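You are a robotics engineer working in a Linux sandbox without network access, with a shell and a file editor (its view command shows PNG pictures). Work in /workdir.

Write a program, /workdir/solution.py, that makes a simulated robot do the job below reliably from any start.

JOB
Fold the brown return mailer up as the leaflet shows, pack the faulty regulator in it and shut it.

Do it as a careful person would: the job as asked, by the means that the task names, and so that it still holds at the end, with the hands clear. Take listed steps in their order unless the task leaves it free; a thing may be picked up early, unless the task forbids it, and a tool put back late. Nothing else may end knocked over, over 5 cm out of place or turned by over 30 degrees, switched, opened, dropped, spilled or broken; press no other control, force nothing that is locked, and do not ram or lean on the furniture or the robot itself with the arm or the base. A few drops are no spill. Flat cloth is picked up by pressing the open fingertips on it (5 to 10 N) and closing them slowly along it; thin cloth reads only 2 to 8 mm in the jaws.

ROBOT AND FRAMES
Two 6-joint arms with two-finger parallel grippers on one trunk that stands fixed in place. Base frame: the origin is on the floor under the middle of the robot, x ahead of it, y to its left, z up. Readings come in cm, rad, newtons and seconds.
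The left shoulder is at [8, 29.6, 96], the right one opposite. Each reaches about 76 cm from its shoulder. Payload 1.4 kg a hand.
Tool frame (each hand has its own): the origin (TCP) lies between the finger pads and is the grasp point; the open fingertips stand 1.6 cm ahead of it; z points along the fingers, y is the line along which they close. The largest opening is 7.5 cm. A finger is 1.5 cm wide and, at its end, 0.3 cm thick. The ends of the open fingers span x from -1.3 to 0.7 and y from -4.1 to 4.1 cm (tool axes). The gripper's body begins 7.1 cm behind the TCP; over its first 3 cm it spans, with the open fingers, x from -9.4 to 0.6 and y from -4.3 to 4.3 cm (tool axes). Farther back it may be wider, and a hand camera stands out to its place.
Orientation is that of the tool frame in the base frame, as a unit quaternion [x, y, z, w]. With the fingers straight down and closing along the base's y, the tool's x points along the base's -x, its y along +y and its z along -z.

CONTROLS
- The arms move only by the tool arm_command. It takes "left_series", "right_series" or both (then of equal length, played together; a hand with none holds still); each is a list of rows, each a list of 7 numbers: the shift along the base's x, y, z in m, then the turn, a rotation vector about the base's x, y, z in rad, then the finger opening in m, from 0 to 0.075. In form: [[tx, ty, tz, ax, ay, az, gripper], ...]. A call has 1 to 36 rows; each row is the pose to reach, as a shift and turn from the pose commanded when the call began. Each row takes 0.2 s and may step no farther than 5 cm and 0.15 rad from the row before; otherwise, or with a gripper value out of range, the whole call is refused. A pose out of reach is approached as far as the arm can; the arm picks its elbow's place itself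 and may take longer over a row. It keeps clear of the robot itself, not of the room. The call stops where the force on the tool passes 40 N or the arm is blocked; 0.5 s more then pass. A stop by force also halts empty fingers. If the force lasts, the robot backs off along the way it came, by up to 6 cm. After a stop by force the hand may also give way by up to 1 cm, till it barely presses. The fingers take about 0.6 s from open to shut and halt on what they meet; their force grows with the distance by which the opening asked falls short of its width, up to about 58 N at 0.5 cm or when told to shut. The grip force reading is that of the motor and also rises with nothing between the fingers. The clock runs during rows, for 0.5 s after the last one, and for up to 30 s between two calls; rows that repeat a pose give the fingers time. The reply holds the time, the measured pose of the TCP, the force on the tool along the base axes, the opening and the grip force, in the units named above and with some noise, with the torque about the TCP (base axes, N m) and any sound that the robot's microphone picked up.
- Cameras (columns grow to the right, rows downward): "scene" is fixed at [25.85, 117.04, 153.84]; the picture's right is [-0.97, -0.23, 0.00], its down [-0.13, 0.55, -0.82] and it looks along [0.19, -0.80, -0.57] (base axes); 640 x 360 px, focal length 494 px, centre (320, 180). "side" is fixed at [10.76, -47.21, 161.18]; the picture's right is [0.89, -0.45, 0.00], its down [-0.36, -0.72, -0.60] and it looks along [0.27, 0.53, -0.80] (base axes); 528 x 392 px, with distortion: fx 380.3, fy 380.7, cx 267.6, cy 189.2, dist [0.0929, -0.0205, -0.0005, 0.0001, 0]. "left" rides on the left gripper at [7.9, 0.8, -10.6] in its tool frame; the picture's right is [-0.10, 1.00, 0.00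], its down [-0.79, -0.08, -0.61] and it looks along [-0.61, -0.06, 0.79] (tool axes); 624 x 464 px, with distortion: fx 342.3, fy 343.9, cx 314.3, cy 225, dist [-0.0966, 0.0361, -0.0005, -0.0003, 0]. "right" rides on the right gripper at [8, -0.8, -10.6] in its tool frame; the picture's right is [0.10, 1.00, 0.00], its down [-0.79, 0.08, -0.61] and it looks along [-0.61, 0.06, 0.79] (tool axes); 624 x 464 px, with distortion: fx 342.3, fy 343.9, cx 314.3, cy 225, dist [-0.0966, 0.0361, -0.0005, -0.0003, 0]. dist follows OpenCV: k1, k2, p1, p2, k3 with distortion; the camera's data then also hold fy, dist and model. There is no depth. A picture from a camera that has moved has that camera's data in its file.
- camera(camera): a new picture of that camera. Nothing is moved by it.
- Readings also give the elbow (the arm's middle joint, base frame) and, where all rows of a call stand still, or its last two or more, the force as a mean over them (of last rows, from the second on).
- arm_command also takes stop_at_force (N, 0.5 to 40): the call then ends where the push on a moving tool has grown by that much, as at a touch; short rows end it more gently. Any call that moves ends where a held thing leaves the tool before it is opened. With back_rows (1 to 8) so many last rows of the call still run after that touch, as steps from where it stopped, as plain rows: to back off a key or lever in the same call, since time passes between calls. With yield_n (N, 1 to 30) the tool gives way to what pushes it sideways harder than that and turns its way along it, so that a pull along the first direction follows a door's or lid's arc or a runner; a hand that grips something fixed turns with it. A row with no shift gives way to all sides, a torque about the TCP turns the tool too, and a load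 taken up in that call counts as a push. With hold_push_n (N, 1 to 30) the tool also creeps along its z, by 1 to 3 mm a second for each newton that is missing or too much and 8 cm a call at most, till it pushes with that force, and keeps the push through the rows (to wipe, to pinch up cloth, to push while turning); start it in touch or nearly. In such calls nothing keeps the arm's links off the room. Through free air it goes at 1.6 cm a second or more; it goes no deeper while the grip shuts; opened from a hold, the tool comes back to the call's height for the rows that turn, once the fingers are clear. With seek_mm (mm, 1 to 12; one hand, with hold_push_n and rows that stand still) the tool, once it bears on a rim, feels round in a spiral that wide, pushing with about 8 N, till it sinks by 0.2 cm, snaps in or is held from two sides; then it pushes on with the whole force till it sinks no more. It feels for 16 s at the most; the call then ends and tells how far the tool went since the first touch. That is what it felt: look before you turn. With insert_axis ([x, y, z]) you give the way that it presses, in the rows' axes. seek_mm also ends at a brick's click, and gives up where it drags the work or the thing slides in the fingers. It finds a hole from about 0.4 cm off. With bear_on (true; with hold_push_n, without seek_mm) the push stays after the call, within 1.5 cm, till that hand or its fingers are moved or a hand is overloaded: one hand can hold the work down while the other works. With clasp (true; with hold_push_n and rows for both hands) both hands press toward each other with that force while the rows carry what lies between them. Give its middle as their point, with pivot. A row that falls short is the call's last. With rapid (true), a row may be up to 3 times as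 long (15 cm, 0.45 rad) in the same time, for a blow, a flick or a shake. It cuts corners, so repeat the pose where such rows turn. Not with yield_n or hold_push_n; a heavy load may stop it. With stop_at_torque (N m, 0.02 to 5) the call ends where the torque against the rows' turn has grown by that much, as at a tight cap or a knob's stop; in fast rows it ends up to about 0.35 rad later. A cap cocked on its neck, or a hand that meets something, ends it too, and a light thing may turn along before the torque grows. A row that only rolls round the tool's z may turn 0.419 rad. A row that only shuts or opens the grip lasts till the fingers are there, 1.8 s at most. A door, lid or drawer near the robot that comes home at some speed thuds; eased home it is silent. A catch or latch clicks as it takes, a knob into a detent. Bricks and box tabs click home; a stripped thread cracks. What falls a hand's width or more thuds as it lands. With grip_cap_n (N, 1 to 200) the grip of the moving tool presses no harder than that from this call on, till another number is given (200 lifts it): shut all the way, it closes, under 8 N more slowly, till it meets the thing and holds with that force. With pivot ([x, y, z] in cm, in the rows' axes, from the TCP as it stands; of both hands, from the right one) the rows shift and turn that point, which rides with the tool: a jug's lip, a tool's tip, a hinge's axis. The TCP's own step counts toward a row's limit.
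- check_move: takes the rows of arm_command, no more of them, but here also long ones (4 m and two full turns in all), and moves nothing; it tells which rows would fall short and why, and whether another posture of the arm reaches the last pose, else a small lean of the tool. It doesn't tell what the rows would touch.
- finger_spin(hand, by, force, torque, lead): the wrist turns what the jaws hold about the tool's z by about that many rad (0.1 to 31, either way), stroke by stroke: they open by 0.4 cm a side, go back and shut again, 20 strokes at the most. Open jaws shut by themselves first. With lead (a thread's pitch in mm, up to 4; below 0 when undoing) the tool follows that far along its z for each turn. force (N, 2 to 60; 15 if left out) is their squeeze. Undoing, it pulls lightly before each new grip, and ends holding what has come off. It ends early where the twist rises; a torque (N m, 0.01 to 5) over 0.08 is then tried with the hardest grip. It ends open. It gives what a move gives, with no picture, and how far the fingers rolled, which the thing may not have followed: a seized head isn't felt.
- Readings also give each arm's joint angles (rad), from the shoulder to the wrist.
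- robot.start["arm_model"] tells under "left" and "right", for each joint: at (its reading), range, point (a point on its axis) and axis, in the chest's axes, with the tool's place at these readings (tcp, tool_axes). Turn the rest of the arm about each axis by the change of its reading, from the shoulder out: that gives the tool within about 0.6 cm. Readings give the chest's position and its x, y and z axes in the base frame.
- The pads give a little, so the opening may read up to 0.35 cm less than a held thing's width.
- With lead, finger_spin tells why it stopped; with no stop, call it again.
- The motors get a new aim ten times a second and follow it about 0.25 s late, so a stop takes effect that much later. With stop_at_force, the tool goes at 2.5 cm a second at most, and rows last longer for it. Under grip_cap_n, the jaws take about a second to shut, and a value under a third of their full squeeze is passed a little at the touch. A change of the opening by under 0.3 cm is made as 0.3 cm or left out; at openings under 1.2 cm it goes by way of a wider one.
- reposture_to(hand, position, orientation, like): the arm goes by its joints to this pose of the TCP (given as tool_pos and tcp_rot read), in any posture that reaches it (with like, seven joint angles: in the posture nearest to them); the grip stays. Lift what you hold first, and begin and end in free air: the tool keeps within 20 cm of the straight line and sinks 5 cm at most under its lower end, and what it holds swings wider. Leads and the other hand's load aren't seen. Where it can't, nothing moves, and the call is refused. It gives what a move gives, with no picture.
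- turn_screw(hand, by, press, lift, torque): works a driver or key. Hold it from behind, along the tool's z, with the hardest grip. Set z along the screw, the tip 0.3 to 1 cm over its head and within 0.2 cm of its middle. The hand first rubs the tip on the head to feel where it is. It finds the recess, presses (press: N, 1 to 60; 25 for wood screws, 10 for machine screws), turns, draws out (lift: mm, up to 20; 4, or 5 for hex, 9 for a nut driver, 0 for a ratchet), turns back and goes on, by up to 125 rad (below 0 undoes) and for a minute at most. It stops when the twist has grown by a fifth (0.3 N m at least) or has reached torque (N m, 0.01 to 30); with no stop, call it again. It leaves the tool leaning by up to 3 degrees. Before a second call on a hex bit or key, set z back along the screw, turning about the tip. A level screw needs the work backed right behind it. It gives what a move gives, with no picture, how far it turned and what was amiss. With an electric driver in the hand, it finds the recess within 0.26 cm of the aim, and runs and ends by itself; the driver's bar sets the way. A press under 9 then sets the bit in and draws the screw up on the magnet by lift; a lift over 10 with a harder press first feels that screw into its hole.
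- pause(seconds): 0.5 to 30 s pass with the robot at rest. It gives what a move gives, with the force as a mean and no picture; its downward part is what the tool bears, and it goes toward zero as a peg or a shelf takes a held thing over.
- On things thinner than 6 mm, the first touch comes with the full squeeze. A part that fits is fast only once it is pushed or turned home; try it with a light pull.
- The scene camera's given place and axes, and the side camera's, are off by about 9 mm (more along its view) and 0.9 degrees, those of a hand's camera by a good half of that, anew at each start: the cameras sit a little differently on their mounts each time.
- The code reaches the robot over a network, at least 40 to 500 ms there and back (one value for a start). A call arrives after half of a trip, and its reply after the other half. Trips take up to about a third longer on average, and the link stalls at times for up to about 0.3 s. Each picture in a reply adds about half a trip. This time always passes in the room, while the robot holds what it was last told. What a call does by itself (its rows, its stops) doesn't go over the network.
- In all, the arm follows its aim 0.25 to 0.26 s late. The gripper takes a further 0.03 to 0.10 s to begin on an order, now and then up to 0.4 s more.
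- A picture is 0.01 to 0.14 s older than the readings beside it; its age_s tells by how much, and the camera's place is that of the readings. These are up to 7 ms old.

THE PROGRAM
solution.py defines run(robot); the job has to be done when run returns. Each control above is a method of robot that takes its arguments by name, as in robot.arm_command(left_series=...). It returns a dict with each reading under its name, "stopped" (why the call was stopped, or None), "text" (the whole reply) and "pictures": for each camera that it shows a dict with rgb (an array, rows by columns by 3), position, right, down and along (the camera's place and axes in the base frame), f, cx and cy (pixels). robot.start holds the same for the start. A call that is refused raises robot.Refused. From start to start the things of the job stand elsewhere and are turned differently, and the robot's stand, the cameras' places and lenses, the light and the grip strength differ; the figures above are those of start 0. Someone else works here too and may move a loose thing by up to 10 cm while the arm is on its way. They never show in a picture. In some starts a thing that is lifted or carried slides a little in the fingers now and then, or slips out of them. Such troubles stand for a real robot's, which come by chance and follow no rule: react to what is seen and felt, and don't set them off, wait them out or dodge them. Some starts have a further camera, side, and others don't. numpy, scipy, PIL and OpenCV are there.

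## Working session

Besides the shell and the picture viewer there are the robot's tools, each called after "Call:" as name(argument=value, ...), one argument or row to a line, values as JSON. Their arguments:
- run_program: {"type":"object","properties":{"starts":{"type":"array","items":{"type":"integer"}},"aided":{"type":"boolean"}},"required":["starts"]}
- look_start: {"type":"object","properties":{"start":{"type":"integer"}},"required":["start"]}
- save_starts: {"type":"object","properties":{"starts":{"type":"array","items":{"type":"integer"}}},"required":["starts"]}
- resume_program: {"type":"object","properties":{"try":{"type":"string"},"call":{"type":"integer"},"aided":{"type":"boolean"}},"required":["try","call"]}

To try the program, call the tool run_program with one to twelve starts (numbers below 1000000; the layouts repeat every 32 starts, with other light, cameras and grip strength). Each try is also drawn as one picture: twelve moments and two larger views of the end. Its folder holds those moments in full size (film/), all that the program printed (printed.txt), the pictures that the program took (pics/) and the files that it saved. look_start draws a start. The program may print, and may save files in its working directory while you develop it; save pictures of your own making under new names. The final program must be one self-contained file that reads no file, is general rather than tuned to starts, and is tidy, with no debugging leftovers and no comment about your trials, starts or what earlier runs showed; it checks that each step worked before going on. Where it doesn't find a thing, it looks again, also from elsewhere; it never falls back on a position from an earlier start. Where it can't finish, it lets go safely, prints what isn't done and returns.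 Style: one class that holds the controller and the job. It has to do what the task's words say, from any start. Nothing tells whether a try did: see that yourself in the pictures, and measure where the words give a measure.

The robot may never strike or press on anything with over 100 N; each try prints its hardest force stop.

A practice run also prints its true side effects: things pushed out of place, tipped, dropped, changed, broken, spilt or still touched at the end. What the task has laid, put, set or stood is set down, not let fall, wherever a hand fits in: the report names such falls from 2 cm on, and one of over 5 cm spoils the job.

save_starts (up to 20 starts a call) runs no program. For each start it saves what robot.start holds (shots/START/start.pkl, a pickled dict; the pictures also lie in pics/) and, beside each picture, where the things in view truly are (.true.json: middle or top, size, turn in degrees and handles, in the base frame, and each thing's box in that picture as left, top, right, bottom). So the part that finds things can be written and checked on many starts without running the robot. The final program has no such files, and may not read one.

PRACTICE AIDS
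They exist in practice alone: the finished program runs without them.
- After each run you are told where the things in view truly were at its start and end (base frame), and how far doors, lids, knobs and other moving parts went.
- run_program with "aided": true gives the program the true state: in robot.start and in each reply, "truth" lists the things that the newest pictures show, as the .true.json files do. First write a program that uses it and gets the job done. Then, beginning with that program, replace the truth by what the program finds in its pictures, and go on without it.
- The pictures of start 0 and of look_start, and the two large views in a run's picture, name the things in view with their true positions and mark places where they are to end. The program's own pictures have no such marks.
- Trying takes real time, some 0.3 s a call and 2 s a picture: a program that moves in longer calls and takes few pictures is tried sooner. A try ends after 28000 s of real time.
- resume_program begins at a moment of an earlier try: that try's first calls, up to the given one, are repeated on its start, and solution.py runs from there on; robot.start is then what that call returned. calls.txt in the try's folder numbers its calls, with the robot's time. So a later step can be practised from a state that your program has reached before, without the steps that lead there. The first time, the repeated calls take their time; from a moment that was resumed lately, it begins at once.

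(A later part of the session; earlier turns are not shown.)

```bash
cd /workdir && cp -r src dev/src_c11 && wc src/*.py
```

```text
  259  1997 16066 src/arm.py
   72   347  4916 src/dev.py
  222  1236  8758 src/geo.py
  851  5483 45880 src/job.py
  360  2769 22094 src/see.py
 1764 11832 97714 total
```

```bash
cd /workdir && cat src/job.py
```

```text
SIDE = {'L': -1, 'R': 1}
WORKER = {'L': 'left', 'R': 'right'}
ATTEMPTS = 4
# Corners of the two shut fingertips.
BLADE = np.array([(-1.5, -0.45, 0.3), (-1.5, 0.45, 0.3), (0.6, -0.45, 0.3), (0.6, 0.45, 0.3), (0.6, 0, 1.6), (-0.8, 0, 1.6)])
OUTLINE = RIM_POINT[~RIM_FOLD][::3, :2]
STAND_SCALE = np.array([1, 1, 15.])
TRAY_HALF, CLEAR_DEPTH = np.array([8, 6.5]), 41
# Swing, pitch, roll and distance of the views that tell how an arm misreads itself.
CALIBRATION_VIEWS = ((0, 10, 0, 36), (35, 15, 15, 26), (-35, 20, -20, 24), (0, 35, 0, 24))
SEARCH_PLACES = ((48, -20), (48, 0), (48, 24), (56, -34), (38, -34), (48, 42), (60, 10))


def finger(side, opening):
    """The end of the pad on this side of the tool."""
    return TIP + (0, side * opening / 2, 0)


def backed_off(pose, by):
    return pose._replace(place=pose.place - by * pose.turn[:, 2], push=np.zeros(3))


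def shifted(pose, *by):
    return pose._replace(place=pose.place + by)


def change_of(begin, end):
    """From one stand (x, y, turn) to another, turning the shorter way."""
    return np.r_[end[:2] - begin[:2], rad(wrap(deg(end[2] - begin[2])))]


class Job:
    # ---- the job

    def do_job(self):
        try:
            self.achieve('finding the blank and the regulator', self.survey)
            self.achieve('laying the blank out', self.lay_out)
            self.achieve('measuring the arms against the blank', lambda: self.calibrate(CALIBRATION_VIEWS))
            self.fold('tuck', 11, 9, self.peel_tuck)
            self.fold('back', 35, 28, self.raise_back_wall)
            self.fold('back', 80, 70, self.fold_back_wall)
            self.fold('front', 48, 42, self.raise_front_wall)
            for side in 'RL':
                for wall in ('front', 'back'):
                    self.fold(wall + 'ear' + side, 80, 65, self.fold_ear, wall, side)
            for side in 'RL':
                self.clicks = 0
                self.achieve('rolling in a side wall', lambda: self.lock_side(side), lambda: self.locked(side),
                             **{'outer' + side: 50, 'top' + side: 50, 'inner' + side: 50})
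            self.achieve('packing the regulator', self.pack, self.packed)
            self.fold('tuck', 58, 50, self.fold_tuck)
            for side in 'RL':
                self.fold('wing' + side, 25, 20, self.start_wing, side)
                self.fold('wing' + side, 83, 78, self.fold_wing, side)
            self.achieve('shutting the lid', self.shut_lid, lambda: self.angle('lid') > 84, lid=55, tuck=60)
            print('The regulator is packed and the mailer is shut.')
        except Unfinished as task:
            print(f'Not done: {task}, and all that comes after it.')
        self.withdraw()

    def achieve(self, task, work, done=None, **creases):
        """Work until it is done; after a hitch, get clear and look anew at the mailer and at the creases, which may be left so."""
        upset = False
        print('==', self.stage, task, self.n)  # DEV
        for self.attempt in range(ATTEMPTS):
            try:
                if upset:
                    self.withdraw()
                    self.find_mailer(**creases)
                    if creases:
                        self.take_stock(*creases)
                    upset = False
                self.before = self.x.copy()
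                if not (done and done()):
                    work()
                if not done or done():
                    return
                print('   not yet', task, [round(self.angle(name)) for name in creases])  # DEV
            except (Hitch, self.robot.Refused) as hitch:
                print(f'Trouble while {task}: {hitch}')
                self.trouble()  # DEV
                upset = True
        raise Unfinished(task)

    def fold(self, name, wanted, least, work, *arguments):
        """Work a crease until it rests at the wanted angle; with each attempt a smaller one will do."""
        self.achieve(f'folding the crease "{name}"', lambda: work(*arguments),
                     lambda: self.angle(name) >= np.interp(self.attempt, [0, ATTEMPTS - 1], [wanted, least]), **{name: wanted})

    def withdraw(self):
        """Let go of everything and park both hands."""
        for hand in sorted(HANDS, key=lambda hand: hand == self.holder):
            for step in (self.release, self.park):
                try:
                    step(hand)
                except (Hitch, self.robot.Refused) as hitch:
                    print(f'Trouble while withdrawing the {hand} hand: {hitch}')

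    # ---- the mailer's frame: x along the floor, y toward the lid, z up from the table

    def angle(self, name):
        return deg(self.x[crease(name)])

    def locked(self, side):
        return 'outer' + side in self.fixed

    def panel(self, name, **angles):
        """Turn and shift from the flat blank to a panel in the mailer's frame, if these creases stood so."""
        x = self.x.copy()
        x[POSE] = 0, 0, CARD / 2, 0, 0, 0
        for panel, angle in angles.items():
            x[crease(panel)] = rad(angle)
        R, t = panel_frames(x)
        return R[PANEL[name]], t[PANEL[name]]

    def on_panel(self, name, point, **angles):
        R, t = self.panel(name, **angles)
        return R @ point + t

    def placed(self, poses, stand=None):
        """Poses from the mailer's frame into the base frame."""
        x, y, yaw = self.x[STAND] if stand is None else stand
        frame = rotv(yaw * UP)
        return [pose._replace(place=vec(x, y, TABLE) + frame @ pose.place, turn=frame @ pose.turn, push=frame @ pose.push)
                for pose in poses]

    def at(self, *point):
        return vec(*self.x[:2], TABLE) + rotv(self.x[5] * UP) @ point

    def off(self, stand):
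        return np.linalg.norm(change_of(self.x[STAND], stand) * STAND_SCALE)

    # ---- finding things

    def survey(self):
        pics = [self.develop(camera, pic) for camera, pic in self.reply['pictures'].items()] if self.attempt == 0 else []
        if pics:
            stand, score = max((self.search(pic, vec(46, 15, 0), 20, 180) for pic in pics), key=lambda found: found[1])
            print('  start', stand * (1, 1, 57.3), score)  # DEV
            self.expect(STAND, stand, (4, 4, rad(8)))
            for pic in pics:
                self.note_table_edge(pic)
        self.find_mailer()
        self.calibrate(CALIBRATION_VIEWS[:3])
        self.find_regulator()
        self.tray = self.regulator
        corners = stood(self.tray, TRAY_HALF * lattice([-1, 1], [-1, 1]))
        self.obstacles['tray'] = vec(*corners.min(0), TABLE), vec(*corners.max(0), TABLE + 1.4)
        self.obstacles['back of the table'] = vec(self.edge + CLEAR_DEPTH + 3, -60, TABLE), vec(150, 60, TABLE + 26)
        self.park('right')

    def find_mailer(self, **creases):
        """Look for the mailer, first where it was and then all over the table; these creases may or may not have been folded."""
        cases = [{name: deg(x[crease(name)]) for name in creases} for x in (self.x, self.before) if creases] + [creases]
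        for place in [self.at(0, 4, 0)[:2], *SEARCH_PLACES]:
            for hand in HANDS[::1 if place[1] > 0 else -1]:
                try:
                    pic = self.look_from_afar(hand, vec(*place, TABLE + 2), 38)
                except Hitch:
                    continue
                found = any(self.update(pic, guesses, *around) for around in ((14, 40), (24, 180)) for guesses in cases)
                self.compare(hand, cases[0])  # DEV
                self.park(hand)
                if found:
                    return
        raise Hitch('the mailer is not to be seen')

    def calibrate(self, views):
        for hand in HANDS:
            for swing, pitch, roll, distance in views:
                try:
                    pic = self.look_from_afar(hand, self.at(0, 3, 0), distance, swing, pitch, roll)
                except Hitch:
                    continue
                self.seat_camera(hand, pic)
                if self.update(pic, {}, 12, 24, touched=False):
                    self.note_table_edge(pic)
                self.compare(hand, {})  # DEV
            self.park(hand)

    def find_regulator(self):
        """Look for the regulator, first where it was and then all over the table, and again from close above."""
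        for place in ([] if self.regulator is None else [self.regulator[:2]]) + list(SEARCH_PLACES):
            hand = 'right' if place[1] < 30 else 'left'
            try:
                pic = self.look_from_afar(hand, vec(*place, TABLE + 2), 36)
                self.note_table_edge(pic)
                found = self.find_label(pic)
                if found is not None:
                    found = self.find_label(self.look_from_afar(hand, vec(*found[:2], LABEL_HEIGHT), 22, pitch=-8))
            except Hitch:
                continue
            if found is not None:
                self.regulator = found
                self.obstacles['regulator'] = vec(*found[:2] - 4, TABLE), vec(*found[:2] + 4, TABLE + 3.8)
                self.compare_regulator()  # DEV
                return
        raise Hitch('the regulator is not to be seen')

    def overview(self, hand, target=(0, 2, 5), **guesses):
        found = self.update(self.look_from_afar(hand, self.at(*target), 32), guesses, 6, 16)
        self.compare(hand, guesses)  # DEV
        if not found:
            raise Hitch('the mailer is not as expected')

    def take_stock(self, *names):
        """Find how these creases stand, whatever has become of them."""
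        hand, middle = WORKER.get(names[0][-1], 'left'), CORNERS[PANEL[names[0]]].mean(0) * (1, 1, 0)
        pic = self.look_from_afar(hand, self.at(*self.on_panel(names[0], middle)), 32)
        self.update(pic, {}, 6, 16)
        guesses = self.likeliest(pic, names)
        found = self.update(pic, guesses, 6, 16)
        self.compare(hand, guesses)  # DEV
        if not found:
            raise Hitch('the mailer is not as expected')

    # ---- common moves

    def approach(self, hand, make, moving=None, pinch=False, **options):
        """Go to the first of the poses and look, again if the mailer has moved; give the commands for the rest."""
        for _ in range(3):
            stand = self.x[STAND]
            self.travel(hand, self.plan(hand, self.placed(make()), moving, pinch)[0], **options)
            self.look(hand)
            if self.off(stand) < 1.5:
                return self.plan(hand, self.placed(make()), moving, pinch)[1:]
            self.loosen(STAND, vec(1.5, 1.5, rad(4)))
        raise Hitch('the mailer keeps moving')

    def park(self, hand):
        place, heading = (vec(30, 48, 96), 30) if hand == 'left' else (vec(30, -42, 97), -15)
        if np.linalg.norm(self.read(hand)[0] - place) > 4:
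            self.travel(hand, (place, down(heading, 15), None))

    def lift_off(self, hand, by=7):
        """Take a pressing hand off the card, opening it so that nothing clings to the fingertips."""
        (p, R), opening = self.read(hand), max(self.opening[hand], 2)
        self.move(hand, (p + 0.3 * UP, R, None), *[(p + 1.6 * UP, R, opening)] * 3, (p + 1.6 * UP - by * R[:, 2], R, opening), step=1.5)

    def release(self, hand):
        """Open the fingers a little and draw them back, if they are at the work."""
        (p, R), width = self.read(hand), self.reply[hand + '_width']
        if self.clearance(hand, self.joints(hand)[None], width)[0] < 2:
            opening = min(max(width + 1.5, 3.2), 7.5)
            self.move(hand, (p, R, None), *[(p, R, opening)] * 3, (p - 8 * R[:, 2], R, opening), step=2, grip_cap_n=200)
        if hand == self.holder:
            self.holder = None
            self.look(hand, front=90 if any(map(self.locked, SIDE)) else 62)

    # ---- where the work is done

    def room(self, stands, points):
        """For each stand, how far these points of the flat blank keep from the tray and from the back of the table."""
        places = stood(stands, points)
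        beyond = np.abs((places - self.tray[:2]) @ rotv(self.tray[2] * UP)[:2, :2]) - TRAY_HALF
        tray = np.linalg.norm(np.maximum(beyond, 0), axis=-1) + np.minimum(beyond.max(-1), 0)
        return np.minimum(tray, self.edge + CLEAR_DEPTH - places[..., 0]).min(-1)

    def first_stand(self):
        """Where the long walls are raised: the lid to the left."""
        y = np.arange(15, 30)
        stands = np.c_[np.full(len(y), max(np.clip(self.edge + 17, 38, 43), self.edge + 10)), y, rad(y - 12)]
        return stands[np.minimum(self.room(stands, OUTLINE), 5).argmax()]

    def second_stand(self):
        """Where the rest is done: the front wall toward the robot, as near the middle as the tray allows."""
        y = np.arange(11, 30)
        x = np.maximum(np.interp(y, [12, 24], [42, 39.5]), self.edge + 7.5)
        stands = np.c_[x, y, rad(-84 - 1.3 * (x - 42))]
        if self.locked('R'):
            room = self.room(stands, OUTLINE[(OUTLINE[:, 1] < 10) & (OUTLINE[:, 0] < 12)])
        else:
            room = self.room(np.linspace(self.first_stand(), stands, 8), OUTLINE[OUTLINE[:, 1] < 6]).min(0)
        return stands[np.minimum(room, 1.5).argmax()]

    def lay_out(self, within=2.2):
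        goal = self.first_stand()
        print('  goal', goal, self.second_stand(), 'edge', self.edge)  # DEV
        for _ in range(16):
            if self.off(goal) < within + self.attempt:
                return
            self.drag(self.next_stroke(goal))
        raise Hitch('the blank does not follow')

    def next_stroke(self, goal):
        """The first leg of the shortest way to the goal that keeps the blank on the table, within reach and clear of things."""
        start = self.x[STAND]
        short = change_of(start, goal)
        changes = np.array([short, short - (0, 0, np.sign(short[2]) * 2 * np.pi)])
        way, share, x, y = lattice([0, 1], np.linspace(0, 1, 5), np.arange(-12, 13, 3), np.arange(-12, 13, 3)).T
        whole = changes[way.astype(int)]
        first = whole * share[:, None] + np.c_[x, y, 0 * x]
        stands = start + np.concatenate([np.linspace(0, first, 8), np.linspace(first, whole, 8)])
        middles = stood(stands, np.array([[0, 4.5]]))[..., 0, :]
        faults = (np.maximum(2 - self.room(stands, OUTLINE), 0) + np.maximum(self.edge + 10 - middles[..., 0], 0)
                  + np.maximum(np.linalg.norm(middles - (8, 0), axis=-1) - 46, 0) * 0.2)
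        lengths = np.linalg.norm(np.array([first, whole - first]) * STAND_SCALE, axis=-1)
        cost = 0.98 * lengths[0] + lengths[1] + 8 * (faults.reshape(2, 8, -1).mean(1) * lengths).sum(0) / 10
        return first[np.where((lengths[0] > 2.5) | (lengths[1] < 0.01), cost, np.inf).argmin()]

    def pressing_pose(self, hand, place, height=0.0, force=0.0):
        """Shut fingers on the flat card, leaning the more the farther it is from the shoulder."""
        out = place - self.arm[hand]['point'][0, :2]
        pitch = np.interp(np.linalg.norm(out), [42, 50, 58], [12, 20, 30])
        return Pose(vec(*place, TABLE + CARD + height), down(deg(np.arctan2(out[1], out[0])), pitch),
< truncated lines 307-585 >
...ose(np.maximum(place, (-99, -99, 1.2)), down(90, 24, s * lean), opening, finger(s, opening), force * R[:, 2])

        def behind_outer(a, behind=0.0):
            place = self.on_panel(outer, (s * 12.8, -1.3, -CARD / 2 - behind), **{outer: a})
            return Pose(np.maximum(place, (-99, -99, 1.2)), down(90, 24, s * 45), 6.0, finger(-s, 6.0))

        def astride(opening, height, force=0.0):
            return Pose(vec(s * (9.45 - opening / 2), -1.3, height), down(90, 24, 0), opening, push=-force * UP)

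        def poses():
            rest, bend = self.angle(outer), max(self.angle(top) + self.angle(inner), 0)
            if bend > 70:
                way = [shifted(behind_outer(rest, 1), 2 * s, 0, 6), behind_outer(rest, 1), *map(behind_outer, np.linspace(rest, 90, 6))]
            else:
                begin = Pose(self.on_panel(inner, (s * 22, -1.3, 0)) * (1, 1, 0) + 1.2 * UP, down(90, 24, s * 48))
                way = [shifted(begin, 0, 0, 4), begin, shifted(begin, -s * 2.7, 0, 0)]
                way = way if rest < 15 else [backed_off(pose(rest, bend, behind=2), 4)]
                way += [pose(a, bend + 7 * min(a / 15, 1), np.interp(a, [50, 90], [0, 3]), 1.5,
                             np.interp(a, [0, 30], [1.5, 0.3]), np.interp(a, [20, 60], [4, 3])) for a in np.linspace(np.clip(rest, 12, 85), 90, 15)]
            way += [pose(90, b, np.interp(b, [20, 60], [3, 4.2]), 4, 0.2, np.interp(b, [90, 135], [3, 3.8]))
                    for b in np.linspace(np.clip(bend + 10, 35, 120), 135, 11)]
            way += [astride(*step) for step in ((3.7, 2.2), (3.2, 1.5), (2.7, 1.1), (2.3, 1.1), (1.9, 1.2), (1.5, 1.3), (0.8, 1.3))]
            return way + [astride(1.5, 3), astride(0.8, 3)] + [astride(0.8, *step) for step in ((2.2, 12), (1.6, 13), (1.1, 14))]
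        self.hold_front(holder, 35)
        if not self.fixed:
            self.square_back_wall(side)
        way = self.approach(hand, poses, outer)
        way, (raised, pinch, *slide) = way[:-5], way[-5:]
        if self.angle(outer) < 15:
            held = *self.aim[holder], None
            self.go({holder: [self.tipped(holder, (-s * 9.3, 0, 0), (0, -s, 0), 7.5)], hand: [way.pop(0)]}, step=1)
            self.move(hand, way.pop(0), step=1)
            self.move(holder, held, step=0.5)
        self.move(hand, *way[:-6])
        self.wait(20)
        self.peek(hand)  # DEV
        self.move(hand, *way[-6:], way[-1], way[-1])
        self.peek(hand)  # DEV
        for name in (outer, top, inner):
            self.expect(crease(name), rad(90), rad(3))
        for opening in (0.8, 0.7, 0.9, 0.75):
            if self.clicks < 2:
                self.move(hand, (*self.read(hand), 1.5), (None, None, 1.5), raised, *[(*pinch[:2], opening)] * 4)
            for command in slide:
                if self.clicks < 2:
                    self.move(hand, (*command[:2], opening), step=0.2)
                    self.peek(hand)  # DEV
        self.release(hand)
        if not self.clicks:
            self.take_stock(outer, top, inner)

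    def press_ridge(self, side):
        """Press a side wall home, so that its top is flat for the lid to lie on."""
        hand, touch = WORKER[side], Pose(vec(SIDE[side] * 8.75, 0, 5.6), down(90, 24, 0), push=-3 * UP)
        poses = [backed_off(touch, 5), backed_off(touch, 1), touch, touch, *[touch._replace(push=-(18 + 3 * self.attempt) * UP)] * 3]
        self.move(hand, *self.approach(hand, lambda: poses, 'outer' + side), step=0.6)
        self.wait(10)
        self.peek(hand)  # DEV
        self.lift_off(hand)

    # ---- packing

    def regulator_in_mailer(self):
        x, y, turn = change_of(self.x[STAND], self.regulator)
        return np.r_[vec(x, y) @ rotv(self.x[5] * UP)[:2, :2], wrap(2 * deg(turn)) / 2]

    def packed(self):
        return (np.abs(self.regulator_in_mailer() - (0, 0.4, 0)) < (1.8, 1.9, 35)).all()

    def regulator_grips(self, hand):
        """Poses for taking the regulator across its round body and for setting it down, chosen for their reach."""
        def rating(grips):
            take, put = grips
            poses = [take, backed_off(take, 6), *self.placed([put, shifted(put, 0, -1, 6.5)])]
            q, margin = self.inverse(hand, np.array([p.place - p.turn @ TIP for p in poses]), np.array([p.turn for p in poses]))
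            hand_gap, wrist_gap = (self.clearance(hand, q[2:], 6.5, skip).min() for skip in (FINGER_ENDS, WHOLE_HAND))
            return min(margin.min(), 0.3) + 0.15 * min(hand_gap, 1) + 0.06 * min(wrist_gap, 3)
        return max(((Pose(vec(*self.regulator[:2], TABLE + 1.3), down(deg(self.regulator[2]) + turned + skew, pitch), 7.5),
                     Pose(vec(0, -0.3, 1.17), down(180 + skew, pitch)))
                    for turned, skew, pitch in lattice([0, 180], [-25, -12, 0, 12, 25], [20, 30, 40])), key=rating)

    def pack(self, hand='right'):
        self.withdraw()
        self.overview(hand)
        self.find_regulator()
        if self.packed():
            return
        for _ in range(3):
            take, put = self.regulator_grips(hand)
            self.travel(hand, self.plan(hand, [shifted(take, 0, 0, 8)], None, True)[0])
            found = self.find_label(self.picture(hand))
            print('   label', found, self.regulator)  # DEV
            if found is not None and np.linalg.norm(found[:2] - self.regulator[:2]) < 1.2:
                break
            self.find_regulator()
        else:
            raise Hitch('the regulator keeps moving')
        del self.obstacles['regulator']
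        over = shifted(put, 0, -1, 6.5)
        outside = [over._replace(place=vec(17, -1.3, height)) for height in (4.3, 7.7)] + [over]
        inside = (np.abs(self.regulator_in_mailer()[:2]) < (9, 5.6)).all()
        poses = [shifted(take, 0, 0, height) for height in (3, 0)] + [shifted(take, 0, 0, 1 if inside else 3)._replace(opening=0)]
        poses += self.placed(([] if inside else outside) + [shifted(put, 0, 0, 2), put._replace(push=-4 * UP), over])
        near, at, *way, laid, clear = self.plan(hand, poses, None, True)
        self.move(hand, near, at, at, step=1.5)
        self.move(hand, *[(None, None, 0)] * 4)
        print('   grip', self.reply[hand + '_width'])  # DEV
        if not 4.5 < self.reply[hand + '_width'] < 5.6:
            raise Hitch('the fingers did not take the regulator by its body')
        self.move(hand, *way, carrying=True, step=2.5, turn=0.1)
        self.peek(hand)  # DEV
        self.move(hand, laid, laid, step=0.6, carrying=True)
        p, R = self.read(hand)
        self.move(hand, *[(p, R, 6.6)] * 4, (p + 2 * UP, R, 6.6), (*clear[:2], 6.6), step=1.5)
        self.regulator = self.x[STAND]
        self.find_regulator()
        del self.obstacles['regulator']

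    # ---- the lid

    def flap_grip(self, side, name, point, pitch, a, out=0.0, opening=0.0):
        """One of the lid's flaps between the fingers, which come from the side."""
        s, (R, t) = SIDE[side], self.panel(name, **{name: a})
        turn = R @ self.panel(name, back=90, lid=0, **{name: 0})[0].T @ down(90 + s * 90, pitch)
        return backed_off(Pose(R @ (s * point[0], point[1], 0) + t, turn, opening), out)

    def fold_tuck(self, side='R', turned=84):
        """Turn the flap in a pinch as far as the wrist goes, then press it on with the outer finger."""
        hand, s, peak = WORKER[side], SIDE[side], 122 + 4 * self.attempt

        def grip(*where):
            return self.flap_grip(side, 'tuck', (4.5, 24.7), 80, *where)

        def press(a, opening=3.2, force=0.0):
            R, t = self.panel('tuck', tuck=a)
            return Pose(R @ (s * 5.5, 24.8, -CARD / 2) + t, grip(turned).turn, opening, vec(0.7, -s * opening / 2, 0.6), force * R[:, 2])

        def poses():
            rest = min(self.angle('tuck'), turned)
            way = [grip(rest, out, opening) for out, opening in ((8, 4), (4, 4), (0, 4), (0, 0), (0, 0), (0, 0))]
            way += [grip(a)._replace(push=vec(0, 2, -2)) for a in np.linspace(rest + 8, turned, 8)]
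            way += [press(turned + 2 * opening, opening, 8) for opening in np.linspace(1.2, 3.2, 5)]
            way += [press(a, force=8) for a in np.linspace(turned + 12, peak, 6)]
            return way + [press(108, force=5), press(90, force=3), press(60), backed_off(press(60), 6)]
        self.hold_front(other_hand(hand), 45)
        way = self.approach(hand, poses, 'lid', True)
        self.move(hand, *way[:5], step=2)
        self.check_pinch(hand)
        self.move(hand, *way[5:-4], step=2)
        self.insist(hand, *self.placed([press(peak)]))
        self.wait(8)
        self.peek(hand)  # DEV
        self.move(hand, *way[-4:], step=2)
        self.overview(hand, (0, 3, 12), tuck=68, lid=self.angle('lid'))

    def start_wing(self, side, peak=72):
        hand, name = WORKER[side], 'wing' + side

        def grip(*where):
            return self.flap_grip(side, name, (10.0, 16.6), 60, *where)

        def poses():
            rest = max(self.angle(name), 15)
            way = [grip(rest, out, opening) for out, opening in ((8, 4.5), (4, 4.5), (0, 4.5), (0, 0), (0, 0), (0, 0))]
            way += [grip(a) for a in np.r_[np.linspace(rest, peak, 8), np.linspace(peak, 38, 5)]]
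            return way + [grip(38, 0, 3)] * 3 + [grip(38, 6, 3)]
        self.hold_front(other_hand(hand), 35)
        way = self.approach(hand, poses, 'lid', True)
        self.move(hand, *way[:5], step=2)
        self.check_pinch(hand)
        self.move(hand, *way[5:], step=2)
        self.look(hand, **{name: 35}, lid=self.angle('lid'))

    def fold_wing(self, side):
        """Slide the open fingers over wing and lid from the side, so that one finger backs the lid."""
        hand, s, name, peak = WORKER[side], SIDE[side], 'wing' + side, 154 + 3 * self.attempt
        turn = down(90 + s * 90, 70)

        def pose(a, behind=0.0, slack=0.0, force=0.0):
            R, t = self.panel(name, **{name: a})
            lid, origin = self.panel('lid')
            place = R @ (s * np.interp(a, [95, 125], [11.1, 11.7]), 16.0, -CARD / 2 - behind) + t
            opening = min((place - origin) @ lid[:, 2] + CARD / 2 + slack, 7.5)
            return Pose(place, turn, opening, vec(0.3, s * opening / 2, 1.6), force * R[:, 2] * (1, a < 90, 1))

        def poses():
            rest = self.angle(name)
            begin, end = pose(rest, 0.8, 2.5), pose(75, 0, 1.5)
            way = [backed_off(begin, 5), begin]
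            way += [pose(a, 0, np.interp(a, [45, 90, 105, 135], [2, 1.2, 1.1, 0]), np.interp(a - rest, [0, 35], [2, 6]))
                    for a in np.linspace(rest, peak, 24)]
            return way + [pose(130, 0, 0.4), pose(105, 0, 1), end, backed_off(end, 6)]
        self.hold_front(other_hand(hand), 35)
        way = self.approach(hand, poses, 'lid')
        self.move(hand, *way[:-4])
        self.wait(10)
        self.peek(hand)  # DEV
        self.move(hand, *way[-4:])
        self.overview(hand, (s * 6, 3, 10), **{name: 90}, lid=self.angle('lid'))

    def back_stop(self, side):
        """Set the fingers on the table against the back wall, to keep the mailer from sliding."""
        hand, s = WORKER[side], SIDE[side]
        touch = Pose(vec(s * 5.5, 5.6, 0), down(90 + s * 5, 3, s * 48), push=-4 * UP)
        away, against = (shifted(touch, 0, *by)._replace(push=0 * UP) for by in ((2, 1), (0, 0.8)))
        way = self.approach(hand, lambda: [backed_off(away, 8), away, against, touch, touch, touch._replace(push=-22 * UP)], 'back')
        self.move(hand, *way, step=1)

    def reopen_lid(self, side):
        """Push the tuck of a lid that hangs half shut in by its edge, which curls the one and raises the other."""
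        hand, s = WORKER[side], SIDE[side]

        def pose(lid, tuck, ahead=0.0):
            edge = self.on_panel('tuck', (3, 26.6, 0), lid=lid, tuck=tuck)
            return Pose(edge - (0, 0.3 + ahead, 1), down(90 + s * 90, 20, -s * max(lid + tuck - 150, 0)))

        def poses():
            lid, tuck = self.angle('lid'), self.angle('tuck')
            begin, end = pose(lid, tuck, 1.5), pose(24, 68, 1)
            way = [*map(pose, np.linspace(lid, 40, 10), np.linspace(tuck, 130, 10)), *map(pose, np.linspace(34, -8, 8), [130] * 8)]
            return [backed_off(begin, 5), begin, *way, pose(10, 100), end, backed_off(end, 5)]
        way = self.approach(hand, poses, 'lid')
        self.move(hand, *way[:-3], step=1.5)
        self.wait(10)
        self.peek(hand)  # DEV
        self.move(hand, *way[-3:], step=1.5)
        self.overview(hand, lid=28, tuck=66)

    def shut_lid(self, side='L', x=4.5):
        """Swing the lid down, one finger on it and the other guiding the tuck in behind the front wall."""
        hand, s = WORKER[side], SIDE[side]

        def pose(lid, tuck, slack=0.0, force=0.0):
            turn = down(90 + s * 90, 20, -s * np.clip(lid + tuck / 2 - 86, 0, 38))
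            R, t = self.panel('lid', lid=lid)
            front, closing = self.on_panel('tuck', (x, np.interp(lid, [40, 57], [25.7, 25.1]), -CARD / 2), lid=lid, tuck=tuck), -s * turn[:, 1]
            opening = min(((R @ (x, 21.92, -CARD / 2) + t - front) @ R[:, 2]) / (closing @ R[:, 2]) + slack, 7.5)
            return Pose(front, turn, opening, finger(s, opening), -force * UP)

        def on_lid(a, lean, force):
            return Pose(self.on_panel('lid', (x, 19.6, -CARD / 2), lid=a), down(90 + s * 90, 20, -s * lean), 5.0, finger(-s, 5.0), -force * UP)

        def poses():
            lid, tuck, guided = self.angle('lid'), self.angle('tuck'), 124 + 3 * self.attempt
            way = [pose(lid, tuck, 1.5)]
            way += [pose(np.interp(k, [0, 9, 16], [lid, max(lid, 24), 57]), np.interp(k, [0, 3, 9, 14], [tuck, 92, 120, guided]),
                         np.interp(k, [0, 3, 9], [1.5, 0.8, 0])) for k in range(1, 17)]
            way += [pose(*step) for step in ((61, guided), (65, guided), (69, guided - 2, 0, 1), (72, 112, 0, 2))]
            way = [on_lid(lid - 3, 20, 0)] if lid > 66 else way
            way.insert(0, shifted(way[0], 0, 0, 4))
            return way + [on_lid(*step) for step in ((75, 20, 2), (78, 14, 4), (82, 8, 5), (86, 3, 6), (90, 0, 8), (91, 0, 12))]
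        self.withdraw()
        self.back_stop('R' if side == 'L' else 'L')
        if 40 < self.angle('lid') <= 66:
            self.reopen_lid(side)
        way = self.approach(hand, poses, 'lid')
        self.move(hand, *way[:-8], step=1.5); self.peek(hand); self.move(hand, *way[-8:-6], step=1.5); self.peek(hand); way = way[-6:]  # DEV
        self.move(hand, *way, step=1.5)
        self.wait(10)
        self.peek(hand)  # DEV
        self.expect(crease('lid'), rad(90), rad(3))
        self.expect(crease('tuck'), rad(90), rad(1))
        for each in (hand, other_hand(hand)):
            self.lift_off(each)
        self.park(other_hand(hand))
        self.wait(10)
        self.take_stock('lid', 'tuck')
```

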